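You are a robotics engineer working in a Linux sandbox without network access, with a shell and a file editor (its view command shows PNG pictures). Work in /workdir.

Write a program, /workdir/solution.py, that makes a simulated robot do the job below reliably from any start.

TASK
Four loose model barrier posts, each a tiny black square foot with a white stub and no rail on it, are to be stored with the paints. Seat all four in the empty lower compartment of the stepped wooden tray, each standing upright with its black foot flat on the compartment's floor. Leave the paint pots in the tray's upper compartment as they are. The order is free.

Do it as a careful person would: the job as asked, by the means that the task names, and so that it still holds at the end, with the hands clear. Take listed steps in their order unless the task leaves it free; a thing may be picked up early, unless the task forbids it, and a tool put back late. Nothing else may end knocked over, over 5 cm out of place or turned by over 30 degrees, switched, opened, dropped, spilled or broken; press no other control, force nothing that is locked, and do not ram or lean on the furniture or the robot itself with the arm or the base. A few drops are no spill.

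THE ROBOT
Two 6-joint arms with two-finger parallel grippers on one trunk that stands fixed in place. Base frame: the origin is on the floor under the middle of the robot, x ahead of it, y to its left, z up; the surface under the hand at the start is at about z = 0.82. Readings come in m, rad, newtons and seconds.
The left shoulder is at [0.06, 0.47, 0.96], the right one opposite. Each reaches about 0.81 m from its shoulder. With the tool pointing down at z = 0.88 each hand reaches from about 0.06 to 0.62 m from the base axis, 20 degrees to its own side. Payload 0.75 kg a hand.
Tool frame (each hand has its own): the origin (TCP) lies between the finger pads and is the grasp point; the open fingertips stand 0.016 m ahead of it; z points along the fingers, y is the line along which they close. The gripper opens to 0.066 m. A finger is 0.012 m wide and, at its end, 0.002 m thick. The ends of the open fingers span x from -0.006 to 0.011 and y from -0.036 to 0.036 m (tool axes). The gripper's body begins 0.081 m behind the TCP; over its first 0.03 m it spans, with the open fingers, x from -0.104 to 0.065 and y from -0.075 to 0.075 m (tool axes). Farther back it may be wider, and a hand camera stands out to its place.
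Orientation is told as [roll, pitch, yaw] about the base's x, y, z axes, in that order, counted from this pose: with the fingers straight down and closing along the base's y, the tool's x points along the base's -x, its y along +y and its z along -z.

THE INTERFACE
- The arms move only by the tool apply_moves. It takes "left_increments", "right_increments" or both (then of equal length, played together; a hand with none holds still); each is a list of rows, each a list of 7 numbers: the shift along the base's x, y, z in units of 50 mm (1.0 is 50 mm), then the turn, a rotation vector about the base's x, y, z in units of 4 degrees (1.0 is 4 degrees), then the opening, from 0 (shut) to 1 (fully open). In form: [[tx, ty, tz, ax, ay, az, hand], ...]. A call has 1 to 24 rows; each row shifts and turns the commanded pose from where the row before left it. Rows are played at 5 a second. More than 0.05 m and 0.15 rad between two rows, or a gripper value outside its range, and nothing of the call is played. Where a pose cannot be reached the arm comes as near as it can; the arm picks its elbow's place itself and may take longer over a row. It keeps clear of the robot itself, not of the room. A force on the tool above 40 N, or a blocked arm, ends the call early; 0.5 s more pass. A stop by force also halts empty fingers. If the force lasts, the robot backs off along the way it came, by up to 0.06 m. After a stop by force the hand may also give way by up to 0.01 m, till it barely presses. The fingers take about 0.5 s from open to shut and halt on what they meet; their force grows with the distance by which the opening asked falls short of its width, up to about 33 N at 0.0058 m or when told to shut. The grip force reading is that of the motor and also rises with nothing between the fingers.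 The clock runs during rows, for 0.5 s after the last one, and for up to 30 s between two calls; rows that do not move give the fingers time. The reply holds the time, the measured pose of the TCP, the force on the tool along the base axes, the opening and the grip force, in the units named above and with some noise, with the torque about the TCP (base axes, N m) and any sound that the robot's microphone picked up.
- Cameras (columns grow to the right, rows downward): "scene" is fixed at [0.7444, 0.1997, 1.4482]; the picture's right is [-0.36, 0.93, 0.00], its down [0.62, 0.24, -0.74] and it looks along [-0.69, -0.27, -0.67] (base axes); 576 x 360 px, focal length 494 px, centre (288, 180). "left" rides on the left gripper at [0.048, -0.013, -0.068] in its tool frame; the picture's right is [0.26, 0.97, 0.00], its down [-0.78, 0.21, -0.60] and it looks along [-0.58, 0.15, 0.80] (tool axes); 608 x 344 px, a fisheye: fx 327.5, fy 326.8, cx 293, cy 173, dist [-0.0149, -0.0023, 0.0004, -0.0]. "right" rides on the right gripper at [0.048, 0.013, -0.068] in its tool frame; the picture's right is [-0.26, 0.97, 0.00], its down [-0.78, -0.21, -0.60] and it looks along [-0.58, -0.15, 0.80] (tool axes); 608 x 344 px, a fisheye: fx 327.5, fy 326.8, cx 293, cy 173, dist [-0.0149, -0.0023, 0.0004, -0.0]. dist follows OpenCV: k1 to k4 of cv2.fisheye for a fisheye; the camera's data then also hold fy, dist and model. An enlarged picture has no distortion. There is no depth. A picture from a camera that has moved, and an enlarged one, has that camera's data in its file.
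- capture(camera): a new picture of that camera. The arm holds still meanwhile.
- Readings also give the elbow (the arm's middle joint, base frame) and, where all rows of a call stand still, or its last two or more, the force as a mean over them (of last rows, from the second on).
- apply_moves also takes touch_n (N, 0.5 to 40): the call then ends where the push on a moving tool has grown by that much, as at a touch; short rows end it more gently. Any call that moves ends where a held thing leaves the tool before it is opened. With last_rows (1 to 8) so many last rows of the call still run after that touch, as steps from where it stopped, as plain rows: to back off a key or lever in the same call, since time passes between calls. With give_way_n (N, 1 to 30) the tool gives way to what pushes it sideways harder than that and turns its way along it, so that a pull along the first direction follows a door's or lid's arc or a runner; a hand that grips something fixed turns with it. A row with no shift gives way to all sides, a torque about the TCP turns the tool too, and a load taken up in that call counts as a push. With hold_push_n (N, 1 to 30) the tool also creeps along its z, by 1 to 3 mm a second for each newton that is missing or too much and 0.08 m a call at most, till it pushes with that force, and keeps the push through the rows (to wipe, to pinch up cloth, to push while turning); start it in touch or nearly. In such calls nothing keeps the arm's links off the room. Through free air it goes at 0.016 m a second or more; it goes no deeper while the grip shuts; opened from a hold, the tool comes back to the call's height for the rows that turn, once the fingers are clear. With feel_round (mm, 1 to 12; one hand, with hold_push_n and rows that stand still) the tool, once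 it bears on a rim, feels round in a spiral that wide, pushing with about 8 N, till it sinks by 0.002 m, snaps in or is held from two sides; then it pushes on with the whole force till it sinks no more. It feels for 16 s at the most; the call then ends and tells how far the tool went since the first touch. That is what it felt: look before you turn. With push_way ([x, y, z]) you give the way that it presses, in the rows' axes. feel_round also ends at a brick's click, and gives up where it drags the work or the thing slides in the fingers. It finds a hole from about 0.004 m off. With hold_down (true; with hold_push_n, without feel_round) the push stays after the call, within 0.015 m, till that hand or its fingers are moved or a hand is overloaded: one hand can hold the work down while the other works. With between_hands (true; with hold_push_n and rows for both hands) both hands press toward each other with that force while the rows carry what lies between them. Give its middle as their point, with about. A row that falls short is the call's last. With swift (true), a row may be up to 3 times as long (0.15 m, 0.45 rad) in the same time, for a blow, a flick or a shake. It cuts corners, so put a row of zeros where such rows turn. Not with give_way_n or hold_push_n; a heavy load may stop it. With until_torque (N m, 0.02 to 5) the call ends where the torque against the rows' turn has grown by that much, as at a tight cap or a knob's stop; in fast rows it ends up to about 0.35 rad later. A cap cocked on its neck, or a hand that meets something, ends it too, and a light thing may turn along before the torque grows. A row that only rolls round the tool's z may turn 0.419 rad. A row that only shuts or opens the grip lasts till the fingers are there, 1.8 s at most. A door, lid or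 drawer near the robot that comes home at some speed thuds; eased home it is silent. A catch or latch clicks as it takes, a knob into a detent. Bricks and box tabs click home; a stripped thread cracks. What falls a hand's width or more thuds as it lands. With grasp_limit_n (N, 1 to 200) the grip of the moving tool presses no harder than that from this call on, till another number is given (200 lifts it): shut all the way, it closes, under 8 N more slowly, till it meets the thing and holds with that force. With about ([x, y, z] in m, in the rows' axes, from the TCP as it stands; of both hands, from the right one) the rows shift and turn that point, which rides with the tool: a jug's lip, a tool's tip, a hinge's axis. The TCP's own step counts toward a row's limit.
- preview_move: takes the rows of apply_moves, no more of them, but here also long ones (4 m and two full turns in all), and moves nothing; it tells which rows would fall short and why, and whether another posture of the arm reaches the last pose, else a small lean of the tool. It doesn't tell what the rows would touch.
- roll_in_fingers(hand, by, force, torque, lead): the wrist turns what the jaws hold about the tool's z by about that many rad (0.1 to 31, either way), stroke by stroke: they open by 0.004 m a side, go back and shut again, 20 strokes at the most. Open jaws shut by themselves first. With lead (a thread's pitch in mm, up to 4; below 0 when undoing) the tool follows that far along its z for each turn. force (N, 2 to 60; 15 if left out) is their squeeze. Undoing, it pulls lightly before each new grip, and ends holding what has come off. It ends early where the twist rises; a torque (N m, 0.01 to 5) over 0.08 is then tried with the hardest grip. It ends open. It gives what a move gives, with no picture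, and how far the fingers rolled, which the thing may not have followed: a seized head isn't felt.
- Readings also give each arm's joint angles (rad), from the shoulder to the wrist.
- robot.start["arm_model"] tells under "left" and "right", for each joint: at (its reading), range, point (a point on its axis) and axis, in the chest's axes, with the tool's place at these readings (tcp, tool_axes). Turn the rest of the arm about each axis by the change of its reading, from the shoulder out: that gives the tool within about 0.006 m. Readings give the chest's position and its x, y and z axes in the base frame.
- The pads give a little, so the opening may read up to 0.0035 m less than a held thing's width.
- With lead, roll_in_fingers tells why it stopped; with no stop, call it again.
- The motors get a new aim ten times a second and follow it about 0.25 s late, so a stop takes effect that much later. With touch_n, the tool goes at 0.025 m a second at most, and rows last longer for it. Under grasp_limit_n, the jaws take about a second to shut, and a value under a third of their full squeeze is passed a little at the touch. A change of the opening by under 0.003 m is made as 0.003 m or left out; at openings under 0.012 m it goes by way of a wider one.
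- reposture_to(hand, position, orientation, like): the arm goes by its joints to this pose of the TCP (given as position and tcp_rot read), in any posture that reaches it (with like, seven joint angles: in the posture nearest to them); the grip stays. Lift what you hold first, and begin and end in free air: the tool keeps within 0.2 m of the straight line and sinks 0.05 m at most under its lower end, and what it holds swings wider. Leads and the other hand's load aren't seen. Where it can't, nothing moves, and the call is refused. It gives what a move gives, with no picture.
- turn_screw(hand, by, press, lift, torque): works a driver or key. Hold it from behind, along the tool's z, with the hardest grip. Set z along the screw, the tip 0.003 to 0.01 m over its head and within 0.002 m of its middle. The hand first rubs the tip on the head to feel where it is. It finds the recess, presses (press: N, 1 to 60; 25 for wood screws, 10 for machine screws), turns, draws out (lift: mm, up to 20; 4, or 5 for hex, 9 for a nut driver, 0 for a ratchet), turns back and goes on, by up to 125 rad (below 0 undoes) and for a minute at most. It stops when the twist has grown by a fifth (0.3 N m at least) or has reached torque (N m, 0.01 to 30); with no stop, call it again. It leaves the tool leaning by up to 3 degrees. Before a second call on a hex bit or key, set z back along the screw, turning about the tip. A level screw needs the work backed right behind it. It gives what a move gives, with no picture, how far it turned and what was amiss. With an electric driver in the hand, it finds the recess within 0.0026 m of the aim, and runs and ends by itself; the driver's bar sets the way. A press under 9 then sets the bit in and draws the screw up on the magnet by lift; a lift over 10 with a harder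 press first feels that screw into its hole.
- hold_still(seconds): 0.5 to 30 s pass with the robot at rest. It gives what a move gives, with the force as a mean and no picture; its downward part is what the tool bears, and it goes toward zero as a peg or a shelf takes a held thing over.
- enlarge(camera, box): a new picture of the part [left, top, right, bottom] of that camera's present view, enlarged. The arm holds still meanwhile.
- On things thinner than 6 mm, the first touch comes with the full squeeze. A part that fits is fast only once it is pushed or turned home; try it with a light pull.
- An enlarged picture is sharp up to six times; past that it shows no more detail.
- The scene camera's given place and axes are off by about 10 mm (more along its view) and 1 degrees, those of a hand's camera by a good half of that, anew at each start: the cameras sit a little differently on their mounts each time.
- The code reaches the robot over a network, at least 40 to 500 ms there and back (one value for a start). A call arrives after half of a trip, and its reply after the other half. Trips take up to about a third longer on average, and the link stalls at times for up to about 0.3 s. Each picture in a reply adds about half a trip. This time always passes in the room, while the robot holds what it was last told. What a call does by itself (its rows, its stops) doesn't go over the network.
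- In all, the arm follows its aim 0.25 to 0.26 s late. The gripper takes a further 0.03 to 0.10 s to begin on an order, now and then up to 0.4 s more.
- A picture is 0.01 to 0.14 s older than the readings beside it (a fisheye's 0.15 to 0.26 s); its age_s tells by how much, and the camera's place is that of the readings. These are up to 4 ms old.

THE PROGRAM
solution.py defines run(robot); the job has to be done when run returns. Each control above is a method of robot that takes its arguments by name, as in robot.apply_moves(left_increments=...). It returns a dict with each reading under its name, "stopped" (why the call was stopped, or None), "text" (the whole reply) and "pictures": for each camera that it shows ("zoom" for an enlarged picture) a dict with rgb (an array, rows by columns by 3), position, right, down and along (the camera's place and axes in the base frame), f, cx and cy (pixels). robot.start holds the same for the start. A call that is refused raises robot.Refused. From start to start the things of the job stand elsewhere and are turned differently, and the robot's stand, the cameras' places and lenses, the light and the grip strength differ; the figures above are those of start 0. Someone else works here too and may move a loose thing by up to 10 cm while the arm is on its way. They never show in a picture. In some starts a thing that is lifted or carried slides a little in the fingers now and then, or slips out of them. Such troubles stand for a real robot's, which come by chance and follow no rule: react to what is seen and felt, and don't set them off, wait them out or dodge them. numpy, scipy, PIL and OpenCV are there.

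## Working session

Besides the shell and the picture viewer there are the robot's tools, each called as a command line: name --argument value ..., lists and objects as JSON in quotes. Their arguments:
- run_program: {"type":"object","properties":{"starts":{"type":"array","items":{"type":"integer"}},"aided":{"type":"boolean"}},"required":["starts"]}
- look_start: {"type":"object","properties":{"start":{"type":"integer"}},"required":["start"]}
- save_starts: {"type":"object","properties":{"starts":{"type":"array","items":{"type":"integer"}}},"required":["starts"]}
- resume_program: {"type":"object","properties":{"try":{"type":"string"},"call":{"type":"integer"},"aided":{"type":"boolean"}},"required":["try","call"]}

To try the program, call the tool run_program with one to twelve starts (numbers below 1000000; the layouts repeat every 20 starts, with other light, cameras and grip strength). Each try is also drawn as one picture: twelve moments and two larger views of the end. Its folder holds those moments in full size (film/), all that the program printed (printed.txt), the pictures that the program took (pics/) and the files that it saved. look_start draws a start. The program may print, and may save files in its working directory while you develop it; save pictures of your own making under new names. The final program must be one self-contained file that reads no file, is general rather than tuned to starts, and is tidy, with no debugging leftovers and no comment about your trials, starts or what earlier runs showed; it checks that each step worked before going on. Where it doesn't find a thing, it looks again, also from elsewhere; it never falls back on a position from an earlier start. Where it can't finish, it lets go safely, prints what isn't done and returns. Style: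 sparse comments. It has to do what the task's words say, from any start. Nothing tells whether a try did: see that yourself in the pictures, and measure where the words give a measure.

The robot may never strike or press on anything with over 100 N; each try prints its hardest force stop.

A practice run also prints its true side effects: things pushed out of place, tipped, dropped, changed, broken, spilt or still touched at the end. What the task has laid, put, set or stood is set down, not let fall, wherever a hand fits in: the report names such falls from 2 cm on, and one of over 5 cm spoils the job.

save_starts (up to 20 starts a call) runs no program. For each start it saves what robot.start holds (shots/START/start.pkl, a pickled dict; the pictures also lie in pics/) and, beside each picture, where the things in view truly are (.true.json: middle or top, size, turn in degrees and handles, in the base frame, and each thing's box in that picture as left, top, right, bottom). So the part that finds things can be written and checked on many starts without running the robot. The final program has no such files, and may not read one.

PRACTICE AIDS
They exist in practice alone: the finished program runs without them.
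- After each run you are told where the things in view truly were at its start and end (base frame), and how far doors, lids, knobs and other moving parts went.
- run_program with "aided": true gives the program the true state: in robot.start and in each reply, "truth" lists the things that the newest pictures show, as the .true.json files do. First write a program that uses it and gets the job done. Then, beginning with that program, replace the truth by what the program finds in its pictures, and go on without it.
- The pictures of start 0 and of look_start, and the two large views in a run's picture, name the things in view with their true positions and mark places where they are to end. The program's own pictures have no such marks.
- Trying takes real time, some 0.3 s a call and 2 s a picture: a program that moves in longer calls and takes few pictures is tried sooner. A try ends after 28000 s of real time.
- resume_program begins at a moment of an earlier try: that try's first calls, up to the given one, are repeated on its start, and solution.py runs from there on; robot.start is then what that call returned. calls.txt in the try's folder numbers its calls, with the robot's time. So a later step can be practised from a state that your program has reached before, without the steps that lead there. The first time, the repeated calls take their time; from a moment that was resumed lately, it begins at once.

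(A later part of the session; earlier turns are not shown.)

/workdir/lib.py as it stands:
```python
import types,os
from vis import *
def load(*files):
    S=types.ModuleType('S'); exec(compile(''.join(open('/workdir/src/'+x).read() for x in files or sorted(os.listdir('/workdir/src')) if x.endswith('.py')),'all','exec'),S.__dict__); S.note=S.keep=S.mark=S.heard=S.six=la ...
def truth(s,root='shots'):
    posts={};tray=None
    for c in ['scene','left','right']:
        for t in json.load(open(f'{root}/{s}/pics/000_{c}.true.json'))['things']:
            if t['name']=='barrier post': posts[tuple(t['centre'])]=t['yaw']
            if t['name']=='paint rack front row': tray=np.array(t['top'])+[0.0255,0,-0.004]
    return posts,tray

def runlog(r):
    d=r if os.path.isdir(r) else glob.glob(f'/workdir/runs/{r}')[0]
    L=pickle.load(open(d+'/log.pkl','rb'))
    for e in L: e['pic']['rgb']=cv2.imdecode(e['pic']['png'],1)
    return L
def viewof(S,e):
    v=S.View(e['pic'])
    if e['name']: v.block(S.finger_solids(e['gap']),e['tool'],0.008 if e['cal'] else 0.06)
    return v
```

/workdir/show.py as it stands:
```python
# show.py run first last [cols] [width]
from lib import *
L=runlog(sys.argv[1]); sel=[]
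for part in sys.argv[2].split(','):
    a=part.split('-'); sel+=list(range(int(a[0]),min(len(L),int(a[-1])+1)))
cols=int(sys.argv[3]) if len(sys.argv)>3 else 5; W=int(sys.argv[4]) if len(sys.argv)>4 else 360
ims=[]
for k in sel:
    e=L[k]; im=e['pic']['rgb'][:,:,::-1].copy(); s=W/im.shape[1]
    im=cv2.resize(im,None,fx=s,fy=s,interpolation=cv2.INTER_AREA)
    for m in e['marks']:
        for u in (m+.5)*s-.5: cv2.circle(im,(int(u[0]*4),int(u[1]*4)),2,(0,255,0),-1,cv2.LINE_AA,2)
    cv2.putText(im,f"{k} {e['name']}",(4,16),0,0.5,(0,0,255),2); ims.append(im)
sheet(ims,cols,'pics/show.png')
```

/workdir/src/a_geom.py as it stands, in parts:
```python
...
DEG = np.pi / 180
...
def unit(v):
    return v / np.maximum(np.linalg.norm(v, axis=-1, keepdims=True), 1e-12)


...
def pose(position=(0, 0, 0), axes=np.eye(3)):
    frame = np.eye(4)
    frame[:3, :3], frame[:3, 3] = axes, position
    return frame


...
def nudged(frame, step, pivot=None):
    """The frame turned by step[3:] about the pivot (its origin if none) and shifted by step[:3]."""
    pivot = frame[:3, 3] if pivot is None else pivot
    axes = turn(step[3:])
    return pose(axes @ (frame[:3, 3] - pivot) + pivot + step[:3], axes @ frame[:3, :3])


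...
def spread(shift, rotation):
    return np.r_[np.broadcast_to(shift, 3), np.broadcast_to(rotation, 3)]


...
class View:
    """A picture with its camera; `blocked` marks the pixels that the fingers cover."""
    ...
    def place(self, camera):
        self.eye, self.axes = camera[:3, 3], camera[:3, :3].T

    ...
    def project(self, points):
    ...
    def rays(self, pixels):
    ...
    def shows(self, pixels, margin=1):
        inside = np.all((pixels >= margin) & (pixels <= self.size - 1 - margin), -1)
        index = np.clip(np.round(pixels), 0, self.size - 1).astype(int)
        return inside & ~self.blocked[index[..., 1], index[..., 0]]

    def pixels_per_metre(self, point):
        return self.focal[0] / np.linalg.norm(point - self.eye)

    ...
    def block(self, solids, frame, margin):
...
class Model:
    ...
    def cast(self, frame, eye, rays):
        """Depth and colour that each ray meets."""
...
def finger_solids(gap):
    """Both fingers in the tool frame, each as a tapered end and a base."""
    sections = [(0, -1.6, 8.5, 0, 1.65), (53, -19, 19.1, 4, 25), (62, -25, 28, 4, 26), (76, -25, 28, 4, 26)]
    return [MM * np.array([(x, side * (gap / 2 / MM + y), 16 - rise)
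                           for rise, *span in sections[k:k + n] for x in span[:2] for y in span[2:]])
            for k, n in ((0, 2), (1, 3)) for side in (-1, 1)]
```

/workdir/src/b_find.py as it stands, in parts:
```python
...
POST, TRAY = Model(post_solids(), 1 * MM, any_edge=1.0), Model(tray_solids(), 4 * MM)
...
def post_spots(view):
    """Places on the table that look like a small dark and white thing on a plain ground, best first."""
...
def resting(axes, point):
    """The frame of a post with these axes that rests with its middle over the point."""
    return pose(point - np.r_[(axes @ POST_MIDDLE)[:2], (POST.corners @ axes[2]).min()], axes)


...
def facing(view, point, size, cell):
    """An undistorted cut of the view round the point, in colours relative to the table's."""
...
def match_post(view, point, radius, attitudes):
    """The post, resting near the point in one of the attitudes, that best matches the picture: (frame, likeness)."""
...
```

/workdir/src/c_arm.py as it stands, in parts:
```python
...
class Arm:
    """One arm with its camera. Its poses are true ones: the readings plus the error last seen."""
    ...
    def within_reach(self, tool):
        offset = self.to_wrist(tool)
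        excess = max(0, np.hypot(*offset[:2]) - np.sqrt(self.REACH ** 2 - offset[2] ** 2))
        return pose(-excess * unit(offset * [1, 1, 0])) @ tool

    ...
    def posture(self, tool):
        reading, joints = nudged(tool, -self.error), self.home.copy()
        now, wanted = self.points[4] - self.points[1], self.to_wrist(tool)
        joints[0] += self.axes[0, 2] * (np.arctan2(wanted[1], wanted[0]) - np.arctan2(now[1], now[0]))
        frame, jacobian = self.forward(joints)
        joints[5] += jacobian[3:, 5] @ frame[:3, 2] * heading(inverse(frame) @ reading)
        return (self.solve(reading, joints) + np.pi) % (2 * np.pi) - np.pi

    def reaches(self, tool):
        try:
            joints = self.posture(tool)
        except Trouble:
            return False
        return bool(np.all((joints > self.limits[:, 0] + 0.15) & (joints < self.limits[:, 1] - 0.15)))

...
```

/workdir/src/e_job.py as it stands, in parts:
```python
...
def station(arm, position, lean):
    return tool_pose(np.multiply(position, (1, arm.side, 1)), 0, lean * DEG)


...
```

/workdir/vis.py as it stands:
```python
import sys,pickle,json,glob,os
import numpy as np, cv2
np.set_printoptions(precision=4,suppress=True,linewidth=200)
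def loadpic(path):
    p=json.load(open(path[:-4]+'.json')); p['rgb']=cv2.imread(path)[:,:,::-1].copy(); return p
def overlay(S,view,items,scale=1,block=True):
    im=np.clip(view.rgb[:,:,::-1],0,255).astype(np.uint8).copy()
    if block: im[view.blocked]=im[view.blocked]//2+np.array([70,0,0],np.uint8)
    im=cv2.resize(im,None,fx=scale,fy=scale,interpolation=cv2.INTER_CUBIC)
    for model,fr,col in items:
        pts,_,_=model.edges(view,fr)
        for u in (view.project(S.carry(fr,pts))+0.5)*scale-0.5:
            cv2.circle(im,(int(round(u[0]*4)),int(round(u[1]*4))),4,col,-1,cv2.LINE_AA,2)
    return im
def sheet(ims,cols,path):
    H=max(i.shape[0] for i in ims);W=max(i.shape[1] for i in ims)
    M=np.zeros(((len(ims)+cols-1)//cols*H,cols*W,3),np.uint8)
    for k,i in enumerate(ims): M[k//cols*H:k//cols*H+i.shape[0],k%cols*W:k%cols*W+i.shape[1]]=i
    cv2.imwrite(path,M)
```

View /workdir/pics/show.png

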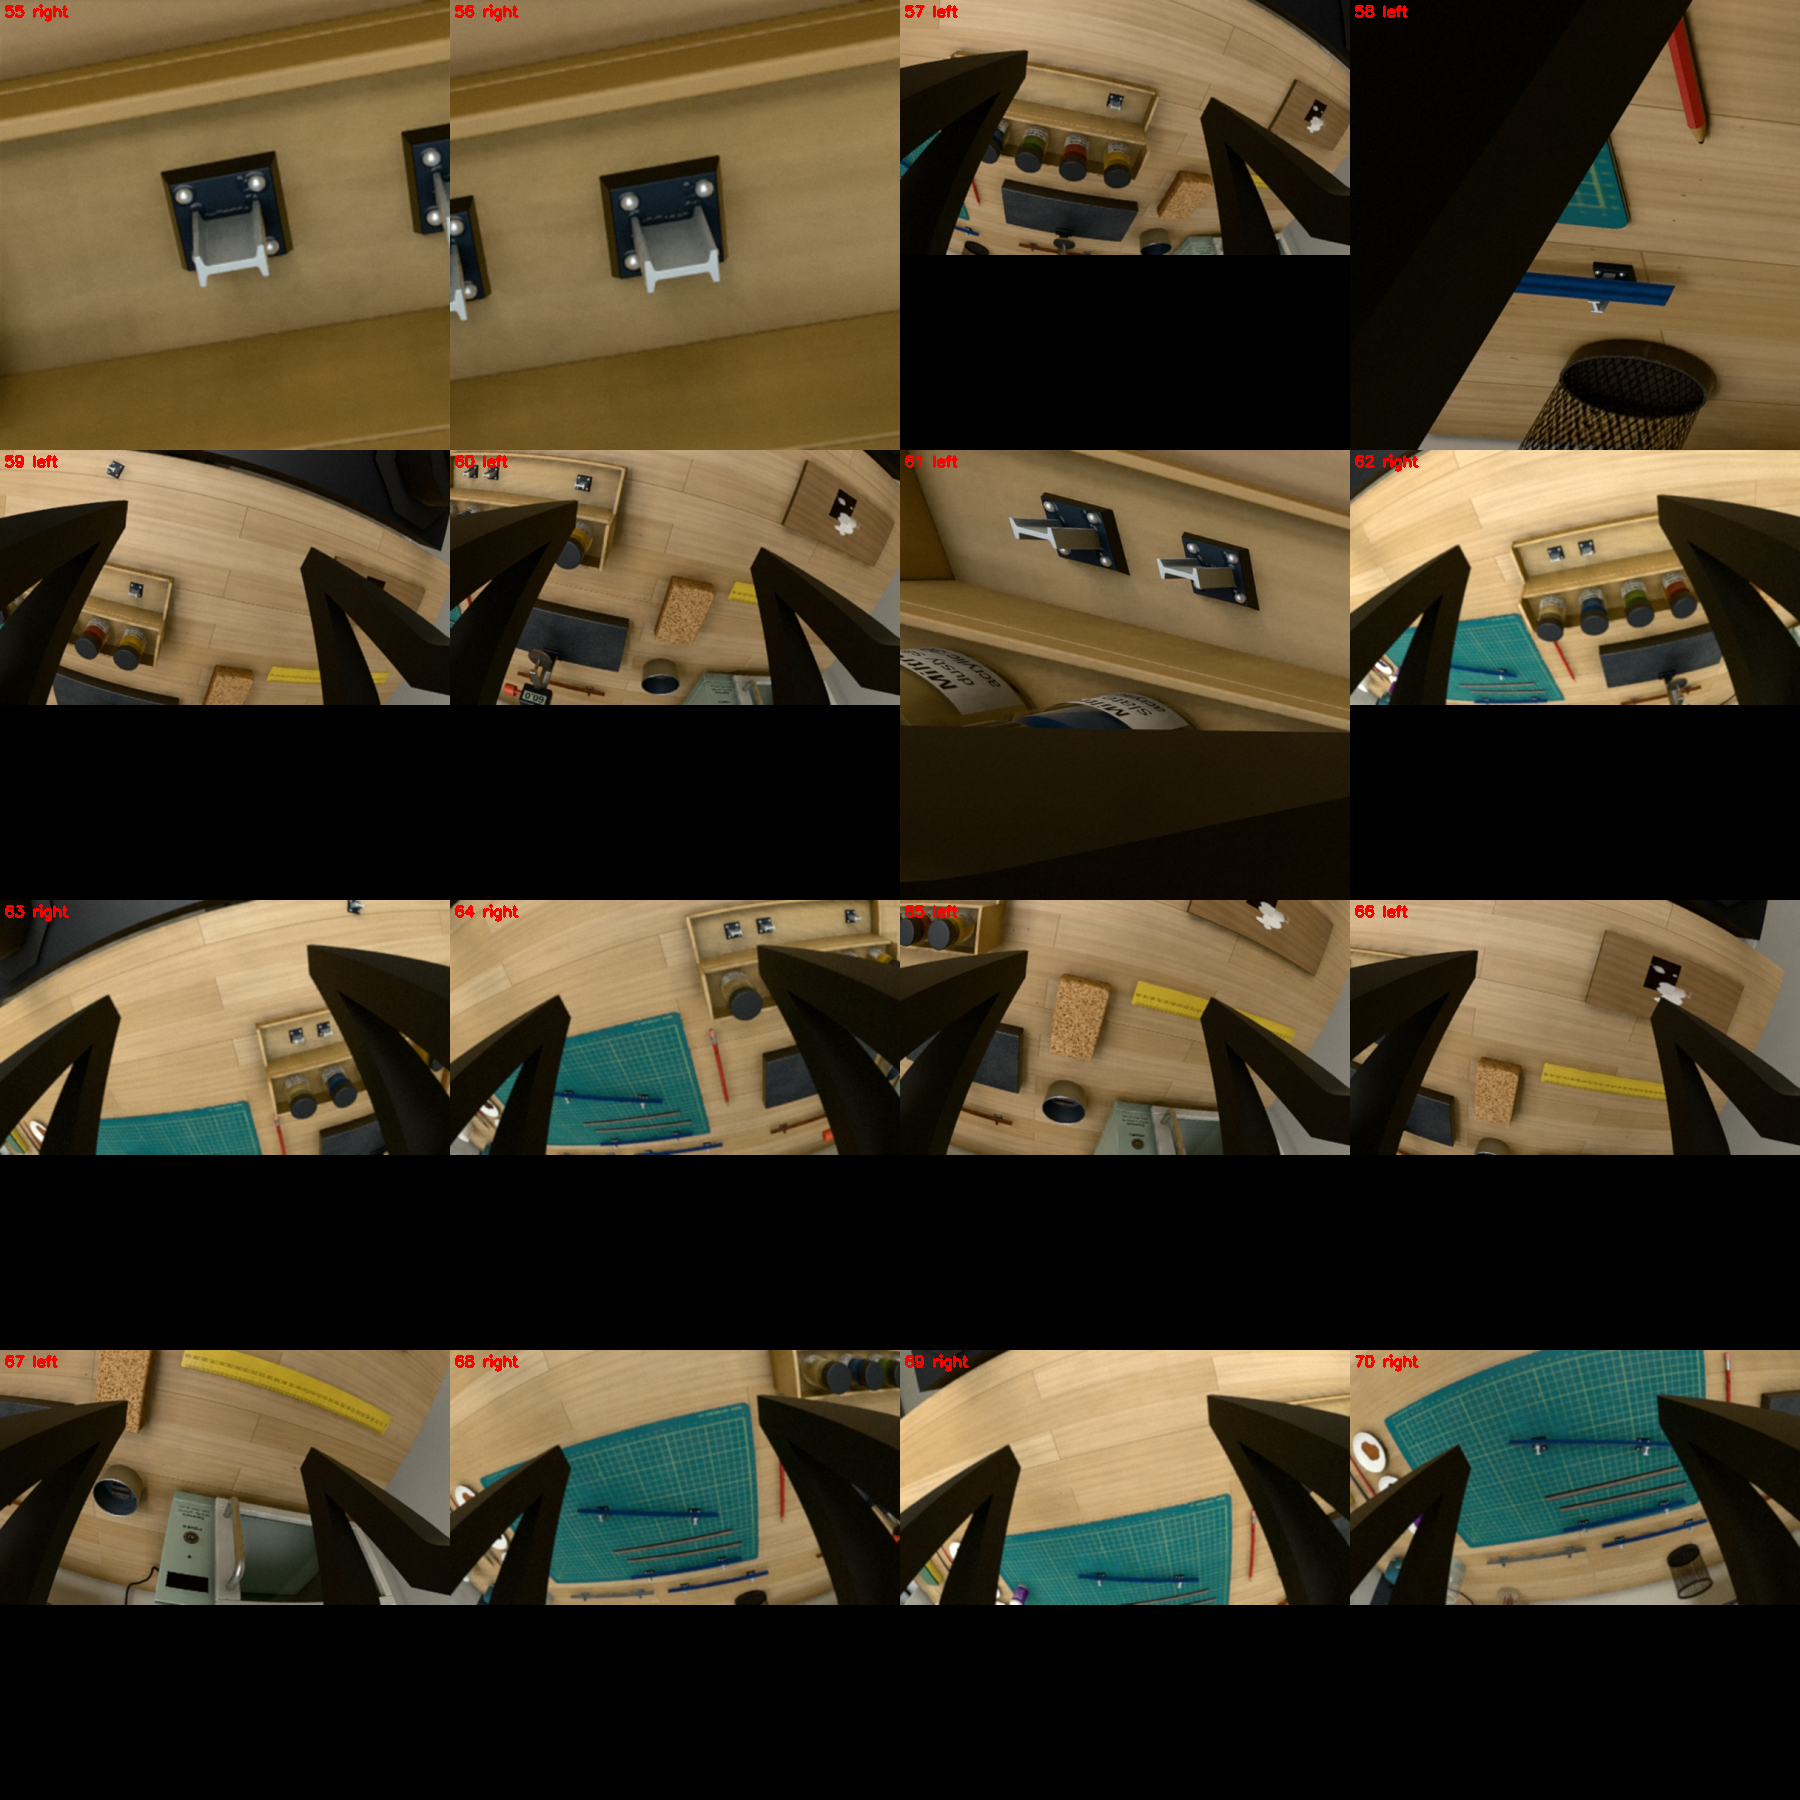

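```bash
cd /workdir && cat > q10.py <<'E'
from lib import *
import sys
S=load()
for r,p,views in (('runs/011_start2',(0.219,0.03),(9,13,59,63)),('runs/011_start12',(0.203,-0.081),None)):
    L=runlog(r)
    p=np.r_[p,0.82]
    for k,e in enumerate(L):
        if e['tag']!='full' or e['gap']<0.06: continue
        v=viewof(S,e)
        px=v.project(p+S.POST_MIDDLE)
        if not v.shows(px,0): continue
        sp=S.post_spots(v)
        d=[np.linalg.norm((s-p)[:2]) for s in sp]
        m=S.match_post(v,p,0.015,S.ANY_WAY)
        print(r,k,e['name'],px.round(),'spots',len(sp),'nearest',round(min(d,default=9)*1e3),'like',round(m[1],2),(m[0][:3,3]*1e3).round())
E
python3 q10.py
```

```text
runs/011_start2 9 left [149.  31.] spots 6 nearest 21 like 0.91 [215.  30. 820.]
runs/011_start2 13 right [489.  20.] spots 11 nearest 13 like 0.91 [210.  23. 817.]
runs/011_start2 59 left [153.  30.] spots 3 nearest 18 like 0.91 [215.  30. 820.]
runs/011_start2 63 right [491.  16.] spots 9 nearest 14 like 0.86 [209.  22. 816.]
runs/011_start12 8 left [67. 12.] spots 7 nearest 4 like 0.85 [202. -80. 820.]
runs/011_start12 15 right [370.  24.] spots 13 nearest 13 like 0.57 [208. -65. 796.]
runs/011_start12 67 left [69. 12.] spots 5 nearest 2 like 0.86 [201. -82. 821.]
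runs/011_start12 70 right [369.  24.] spots 12 nearest 13 like 0.58 [207. -65. 796.]
```

```bash
cd /workdir && python3 show.py runs/011_start12 8,15 2 900; python3 -c "import cv2; print(cv2.__version__)"
```

```text
4.12.0
```

View /workdir/pics/show.png

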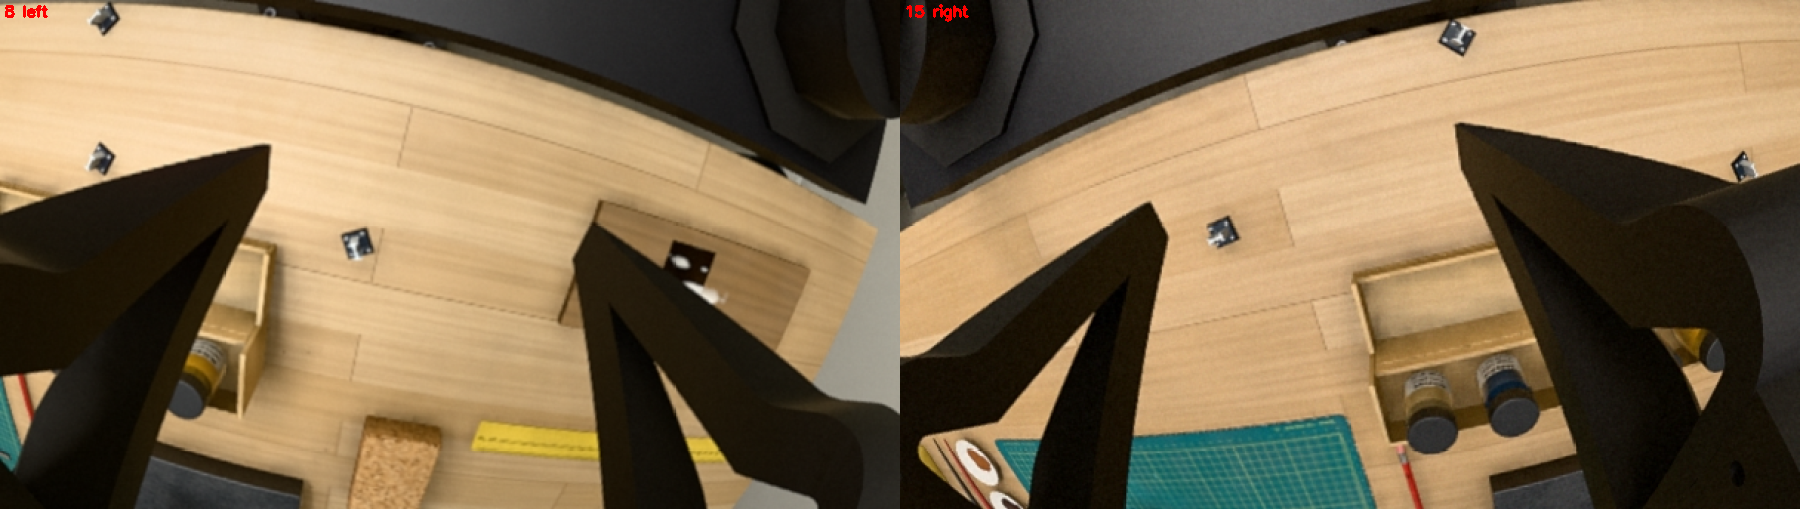

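```bash
cd /workdir && cat > q11.py <<'E'
from lib import *
import sys,time,itertools
S=load()
MM=1e-3
def match2(view, point, radius, attitudes, rim=11):
    cell, size = 0.6 * MM, 60
    middle = point + S.POST_MIDDLE
    wide, small = S.facing(view, middle, size + 2 * int(radius / cell) + 10, cell), S.facing(view, middle, size, cell)
    blur = max(0.8, 0.6 / (cell * view.pixels_per_metre(point)))
    best = (None, -1.0)
    for axes in attitudes:
        frame = S.resting(axes, point)
        depth,drawn = S.POST.cast(frame, view.eye, small.grid.reshape(-1, 3))
        mask=cv2.dilate(np.isfinite(depth).reshape(size,size).astype(np.uint8),cv2.getStructuringElement(cv2.MORPH_ELLIPSE,(rim,rim)))
        drawn = cv2.GaussianBlur(drawn.reshape(size, size, 3).astype(np.float32), (0, 0), blur)
        for side in (size - 6, size, size + 6):
            scores = cv2.matchTemplate(wide.rgb, cv2.resize(drawn, (side, side)), cv2.TM_CCOEFF_NORMED, mask=cv2.resize(mask,(side,side)))
            scores[~(np.abs(scores)<=1)]=0
            _, likeness, _, corner = cv2.minMaxLoc(scores)
            if likeness > best[1]:
                ray = wide.rays(np.array(corner) + (side - 1) / 2)
                found = view.eye + ray * np.linalg.norm(middle - view.eye) * size / side
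                best = (S.pose(found - middle) @ frame, likeness)
    return best
for r,s,last in (('runs/011_start2',2,20),('runs/011_start12',12,21)):
    L=runlog(r); posts=np.array(list(truth(s)[0]))
    for k,e in enumerate(L[:last+1]):
        if e['tag']!='full' or e['gap']<0.06 or not e['cal']: continue
        v=viewof(S,e)
        out=[]
        for sp in S.post_spots(v):
            d=np.linalg.norm((posts-sp)[:,:2],axis=1).min()
            t0=time.time(); a=S.match_post(v,sp,0.02,S.ANY_WAY)[1]; t1=time.time(); b=match2(v,sp,0.02,S.ANY_WAY)[1]; t2=time.time()
            out.append(f"{'*' if d<0.025 else ''}{a:.2f}/{b:.2f}")
        print(k,' '.join(out), round(t1-t0,2), round(t2-t1,2))
E
python3 q11.py
```

```text
Still running in the background as job /tmp/bash_jobs.1000/2021ace1b446 (pid 2643).
```

```bash
cat /tmp/bash_jobs.1000/2021ace1b446/stdout; kill -- -$(cat /tmp/bash_jobs.1000/2021ace1b446/pid); top -bn1 | head -12
```

```text
top - 17:44:34 up  2:20,  0 users,  load average: 1.22, 1.03, 0.80
Tasks: 82 total, 1 running, 79 sleep, 0 d-sleep, 0 stopped, 2 zombie
%Cpu(s):  0.0 us,  2.3 sy,  0.0 ni, 95.3 id,  0.0 wa,  0.0 hi,  0.0 si,  2.3 st 
MiB Mem :   3984.7 total,   3571.6 free,    322.4 used,    312.6 buff/cache     
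MiB Swap:      0.0 total,      0.0 free,      0.0 used.   3662.3 avail Mem 

  PID USER      PR  NI    VIRT    RES    SHR S  %CPU  %MEM     TIME+ COMMAND
    1 root      10 -10   65788  13612  10128 S   0.0   0.3   0:40.26 process_a+
    2 root      20   0       0      0      0 S   0.0   0.0   0:00.00 kthreadd
    3 root      20   0       0      0      0 S   0.0   0.0   0:00.00 pool_work+
    4 root       0 -20       0      0      0 I   0.0   0.0   0:00.00 kworker/R+
    5 root       0 -20       0      0      0 I   0.0   0.0   0:00.00 kworker/R+
```

```bash
cd /workdir && cat > q11.py <<'E'
from lib import *
import sys,time,itertools
S=load()
MM=1e-3
def match2(view, point, radius, attitudes, rim=13):
    cell, size = 0.6 * MM, 60
    middle = point + S.POST_MIDDLE
    wide, small = S.facing(view, middle, size + 2 * int(radius / cell) + 10, cell), S.facing(view, middle, size, cell)
    blur = max(0.8, 0.6 / (cell * view.pixels_per_metre(point)))
    best = (None, -1.0); plain=0
    for axes in attitudes:
        frame = S.resting(axes, point)
        depth,drawn = S.POST.cast(frame, view.eye, small.grid.reshape(-1, 3))
        near=cv2.dilate(np.isfinite(depth).reshape(size,size).astype(np.uint8),cv2.getStructuringElement(cv2.MORPH_ELLIPSE,(rim,rim)))
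        drawn = cv2.GaussianBlur(drawn.reshape(size, size, 3).astype(np.float32), (0, 0), blur)
        for side in (size - 6, size, size + 6):
            template, mask = cv2.resize(drawn, (side, side)), cv2.resize(near,(side,side))>0
            _, l, _, (u,v) = cv2.minMaxLoc(cv2.matchTemplate(wide.rgb, template, cv2.TM_CCOEFF_NORMED))
            plain=max(plain,l)
            a,b=(x[mask]-x[mask].mean(0) for x in (template,wide.rgb[v:v+side,u:u+side]))
            likeness=S.unit(a.ravel())@S.unit(b.ravel())
            if likeness > best[1]:
                ray = wide.rays(np.array((u,v)) + (side - 1) / 2)
                found = view.eye + ray * np.linalg.norm(middle - view.eye) * size / side
                best = (S.pose(found - middle) @ frame, likeness)
    return best[0],best[1],plain
for r,s,last in (('runs/011_start2',2,20),('runs/011_start12',12,21)):
    L=runlog(r); posts=np.array(list(truth(s)[0]))
    for k,e in enumerate(L[:last+1]):
        if e['tag']!='full' or e['gap']<0.06 or not e['cal']: continue
        v=viewof(S,e)
        out=[]
        for sp in S.post_spots(v):
            d=np.linalg.norm((posts-sp)[:,:2],axis=1).min()
            t1=time.time(); _,b,a=match2(v,sp,0.02,S.ANY_WAY); t2=time.time()
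            out.append(f"{'*' if d<0.025 else ''}{a:.2f}/{b:.2f}")
        print(k,' '.join(out), round(t2-t1,2),flush=True)
E
timeout 400 python3 q11.py
```

```text
2 0.56/0.59 0.56/0.60 0.86/0.86 0.49/0.57 0.61/0.71 *0.92/0.91 0.63/0.72 0.62/0.70 0.56/0.60 0.55/0.66 *0.83/0.88 0.52/0.61 0.58/0.69 0.66
4 0.55/0.60 0.90/0.88 0.59/0.65 *0.89/0.88 *0.85/0.82 0.51/0.57 0.50/0.56 0.46/0.47 0.51/0.59 0.56/0.59 0.43/0.60 0.64/0.63 0.61
5 0.54/0.58 0.55/0.62 0.50/0.59 0.55/0.67 0.72/0.66 0.48/0.56 0.63/0.72 *0.93/0.93 0.59/0.67 0.66/0.66 0.56/0.64 0.64/0.73 0.50/0.59 *0.92/0.91 0.41/0.55 0.62
9 0.55/0.59 0.52/0.53 0.58/0.66 *0.91/0.89 *0.43/0.55 0.52/0.60 0.66
10 0.62/0.66 0.66/0.68 0.51/0.60 0.54/0.60 0.56/0.63 0.60/0.68 0.67/0.69 0.58/0.69 0.61/0.67 0.62/0.67 0.55/0.63 0.69/0.73 0.44/0.50 0.53/0.60 0.56/0.64 0.46/0.51 0.61/0.73 0.42
11 0.56/0.60 *0.90/0.87 0.60/0.65 0.58/0.62 *0.93/0.92 0.53/0.61 *0.91/0.90 0.47/0.48 0.47/0.54 0.56/0.60 0.53/0.56 0.56/0.61 0.43/0.51 0.47/0.49 0.57/0.61 0.59
13 *0.91/0.90 0.49/0.52 *0.93/0.91 0.48/0.49 0.40/0.43 *0.92/0.92 0.56/0.72 0.52/0.60 0.52/0.68 0.55/0.70 0.55/0.71 0.38
14 0.57/0.60 0.36/0.41 0.53/0.57 0.66/0.63 0.42/0.47 0.62/0.63 0.42/0.50 0.61/0.63 0.48/0.57 0.59/0.55 0.55/0.59 0.46/0.59 0.38
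15 0.59/0.64 0.48/0.54 0.54/0.60 0.59/0.66 0.59/0.65 0.53/0.61 0.57/0.63 0.54/0.63 0.58/0.66 0.52/0.56 0.60/0.62 0.55/0.64 0.47/0.56 0.54/0.53 0.56/0.60 0.44/0.52 0.45/0.53 0.5
16 0.60/0.65 0.55/0.60 0.53/0.59 0.57/0.71 0.54/0.61 0.59/0.70 0.89/0.87 0.41
17 0.60/0.63 0.58/0.63 0.56/0.62 0.64/0.66 0.57/0.64 0.55/0.64 0.50/0.58 0.35
18 0.49/0.51 0.45/0.49 0.54/0.58 0.48/0.59 0.57/0.63 0.55/0.60 0.53/0.59 0.63/0.62 0.59/0.68 0.44/0.53 0.59/0.61 0.47/0.62 0.37
19 0.46/0.49 *0.82/0.77 0.48/0.50 *0.92/0.92 *0.94/0.94 0.60/0.62 0.66/0.68 0.45/0.54 0.57/0.58 0.47/0.55 0.60/0.61 0.58/0.61 0.54
20 0.42/0.43 0.50/0.51 0.47/0.59 0.47/0.55 0.48/0.55 0.29/0.40 0.49/0.57 0.44/0.58 0.30/0.38 0.48/0.54 0.51
2 *0.92/0.89 *0.93/0.93 0.63/0.67 0.56/0.57 0.48/0.59 0.64/0.72 0.60/0.68 0.65/0.71 0.50/0.58 *0.91/0.89 0.62/0.65 0.48
4 0.54/0.58 0.89/0.86 0.92/0.91 0.57/0.64 0.56/0.62 0.67/0.65 0.62/0.64 0.61/0.63 0.67/0.65 0.56/0.61 0.91/0.90 0.57/0.64 0.70/0.70 0.64/0.70 0.52/0.60 0.62/0.64 0.44/0.49 0.44/0.52 0.55/0.60 0.67/0.65 0.66/0.67 0.54/0.60 0.67/0.68 0.62
5 *0.94/0.93 *0.86/0.82 0.56/0.58 0.65/0.68 0.55/0.62 0.69/0.74 0.55/0.62 0.60/0.65 0.50/0.59 0.59/0.68 0.65/0.72 0.66/0.73 0.51/0.59 0.70/0.69 0.55/0.61 0.43/0.52 0.41
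8 0.63/0.65 0.62/0.64 *0.91/0.90 *0.85/0.85 *0.88/0.88 0.58/0.62 0.52/0.61 0.35
10 0.61/0.71 0.61/0.61 0.69/0.67 0.56/0.60 0.61/0.68 0.68/0.64 0.64/0.68 0.69/0.66 0.57/0.64 *0.93/0.92 0.61/0.69 0.59/0.65 0.58/0.65 0.69/0.67 0.49
13 *0.90/0.87 0.54/0.57 *0.94/0.94 0.57/0.63 0.56/0.61 *0.91/0.90 0.56/0.61 0.57/0.65 0.43/0.53 0.51/0.60 0.44/0.47 0.64/0.65 0.48/0.58 0.48/0.57 0.56/0.60 0.52/0.52 0.43/0.48 0.46/0.56 0.49/0.58 0.48/0.54 0.57
15 *0.88/0.84 0.50/0.50 0.51/0.56 0.44/0.44 0.57/0.66 *0.62/0.76 0.47/0.50 *0.75/0.74 0.58/0.70 0.58/0.72 0.58/0.72 0.54/0.68 0.46/0.58 0.56
16 *0.86/0.81 0.61/0.64 0.55/0.59 0.39/0.40 0.61/0.64 0.65/0.64 0.42/0.47 0.61/0.63 0.62/0.66 0.56/0.59 0.44/0.51 0.48/0.56 0.44/0.50 0.54
17 0.55/0.60 0.57/0.61 0.65/0.67 0.56/0.61 0.61/0.66 0.58/0.67 0.59/0.66 0.52/0.58 0.54/0.59 0.59
18 0.59/0.64 0.66/0.70 0.66/0.67 0.53/0.72 0.53/0.64 0.58/0.71 0.68/0.66 0.69/0.66 0.58
19 0.64/0.63 0.58/0.68 0.61/0.66 0.48/0.55 0.59
20 0.48/0.51 0.43/0.50 0.53/0.58 0.59/0.70 0.54/0.60 0.50/0.67 0.46/0.57 0.55/0.59 0.46/0.57 0.46/0.55 0.49/0.62 0.56/0.60 0.52
21 *0.85/0.80 0.59/0.65 0.47/0.52 *0.94/0.94 0.51/0.55 0.57/0.58 0.50/0.57 0.50/0.56 0.66/0.66 0.62/0.66 0.63/0.67 0.58/0.60 0.65/0.66 0.57/0.62 0.55
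```

```bash
cd /workdir && cat > q12.py <<'E'
from lib import *
import sys,time,itertools
S=load()
MM=1e-3;DEG=np.pi/180
class R: pass
r=R(); r.start=pickle.load(open('shots/0/start.pkl','rb'))
arms=[S.Arm(r,n) for n in ('left','right')]
xs=np.arange(0.16,0.60,0.005); ys=np.arange(-0.45,0.451,0.005)
G=np.stack(np.meshgrid(xs,ys,[0.827],indexing='ij'),-1)[:,:,0]
def cover(stands,rng=None):
    C=np.zeros(G.shape[:2],int)
    for arm in arms:
        err=np.zeros(6) if rng is None else rng.normal(size=6)*S.spread(5*MM,2.5*DEG)+[0,0,0,0,2*DEG,0]
        for st in stands:
            tool=arm.within_reach(S.station(arm,*st))
            if rng is None: assert arm.reaches(tool),st
            tool=S.nudged(tool,err)
            v=S.View(r.start['pictures'][arm.name]); v.place(tool@arm.mount); v.block(S.finger_solids(0.066),tool,0.045)
            C+=v.shows(v.project(G),15)&(np.linalg.norm(G-v.eye,axis=-1)<0.42)
    return C
def draw(C):
    pal=np.array([(0,0,255),(0,165,255),(0,255,255),(0,200,0),(0,120,0)],np.uint8)
    im=cv2.resize(pal[np.minimum(C,4)][::-1,::-1],None,fx=4,fy=4,interpolation=0)
    f=lambda x,y:(int((0.45-y)/0.005*4),int((0.595-x)/0.005*4))
    cv2.rectangle(im,f(0.46,0.30),f(0.20,-0.27),(255,0,0),1)
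    return im
A=S.SWEEP
B=[((0.26,0.05,1.06),-3),((0.25,0.05,1.06),-20),((0.33,0.15,1.06),-5),((0.25,0.22,1.06),-15),((0.40,0.25,1.06),-5),((0.30,0.34,1.06),-15),((0.47,0.34,1.06),0)]
ims=[]
for st in (A,B):
    ims+= [draw(cover(st)), draw(np.min([cover(st,np.random.default_rng(k)) for k in range(8)],0))]
sheet(ims,2,'pics/show.png')
for arm in arms:
  for st in B:
    t=S.station(arm,*st); print(st,np.round(arm.within_reach(t)[:3,3],3),np.round(arm.posture(arm.within_reach(t)),2))
E
timeout 400 python3 q12.py
```

```text
((0.26, 0.05, 1.06), -3) [0.26 0.05 1.06] [1.11 0.41 1.01 0.05 1.75 1.11]
((0.25, 0.05, 1.06), -20) [0.25 0.05 1.06] [1.02 0.51 0.88 0.32 1.93 1.1 ]
((0.33, 0.15, 1.06), -5) [0.33 0.15 1.06] [0.84 0.25 1.25 0.07 1.7  0.84]
((0.25, 0.22, 1.06), -15) [0.25 0.22 1.06] [ 0.8  -0.04  1.64  0.19  1.72  0.81]
((0.4, 0.25, 1.06), -5) [0.4  0.25 1.06] [0.55 0.21 1.3  0.05 1.7  0.56]
((0.3, 0.34, 1.06), -15) [0.3  0.34 1.06] [ 0.42 -0.13  1.74  0.11  1.77  0.43]
((0.47, 0.34, 1.06), 0) [0.47 0.34 1.06] [0.31 0.25 1.25 0.   1.65 0.31]
((0.26, 0.05, 1.06), -3) [ 0.26 -0.05  1.06] [1.11 0.41 1.   0.05 1.75 1.11]
((0.25, 0.05, 1.06), -20) [ 0.25 -0.05  1.06] [1.02 0.51 0.88 0.32 1.93 1.1 ]
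((0.33, 0.15, 1.06), -5) [ 0.33 -0.15  1.06] [0.84 0.25 1.25 0.07 1.7  0.84]
((0.25, 0.22, 1.06), -15) [ 0.25 -0.22  1.06] [ 0.8  -0.04  1.64  0.19  1.72  0.81]
((0.4, 0.25, 1.06), -5) [ 0.4  -0.25  1.06] [0.55 0.21 1.3  0.05 1.7  0.56]
((0.3, 0.34, 1.06), -15) [ 0.3  -0.34  1.06] [ 0.42 -0.13  1.74  0.11  1.77  0.43]
((0.47, 0.34, 1.06), 0) [ 0.47 -0.34  1.06] [0.31 0.25 1.24 0.   1.65 0.31]
```

View /workdir/pics/show.png

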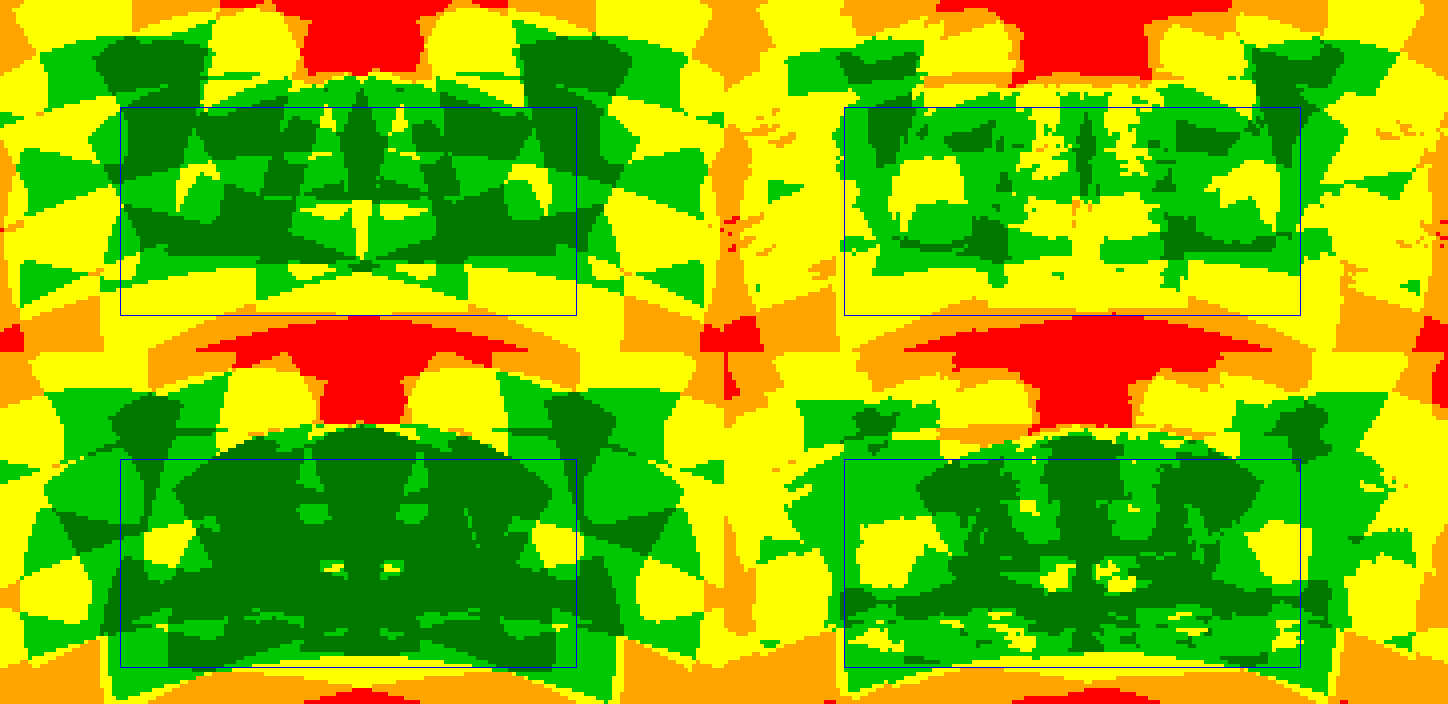

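```bash
cd /workdir && python3 - <<'E'
import json,collections
from lib import *
for s in range(20):
    names=collections.defaultdict(set)
    for c in ['scene','left','right']:
        for t in json.load(open(f'shots/{s}/pics/000_{c}.true.json'))['things']:
            p=t.get('centre',t.get('top'))
            names[t['name']].add(tuple(np.round(p,2)))
    if s==0: print({k:len(v) for k,v in names.items()})
    print(s,np.round(truth(s)[1][:2],2),{k:[tuple(map(float,x)) for x in v] for k,v in names.items() if 'glued' in k or 'rail' in k})
E
```

```text
{'barrier post': 4, 'paint rack front row': 1, 'yellow ochre pot lid': 1, 'red oxide pot lid': 1, 'moss green pot lid': 1, 'yellow ochre paint pot': 1, 'red oxide paint pot': 1, 'moss green paint pot': 1, 'slate blue pot lid': 1, 'dusty sand pot lid': 1, 'slate blue paint pot': 1, 'paint rack': 1, 'dusty sand paint pot': 1}
0 [0.4 0. ] {}
1 [0.5 0. ] {}
2 [0.4 0. ] {}
3 [0.45 0.05] {}
4 [0.4 0. ] {}
5 [0.45 0.  ] {}
6 [0.45 0.05] {}
7 [0.5 0. ] {}
8 [0.45 0.  ] {}
9 [0.5 0. ] {}
10 [0.45 0.  ] {}
11 [0.5 0. ] {}
12 [ 0.4  -0.05] {}
13 [0.45 0.  ] {}
14 [0.5 0. ] {}
15 [0.5  0.05] {}
16 [0.4  0.05] {}
17 [0.45 0.05] {}
18 [0.5 0. ] {}
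19 [ 0.5  -0.05] {}
```

```bash
cd /workdir && python3 - <<'E'
from lib import *
ims=[cv2.imread(f'shots/{s}/pics/000_scene.png') for s in (0,1,3,6,7,10,11,13,14)]
sheet(ims,3,'pics/show.png')
E
```

```text
(no output)
```

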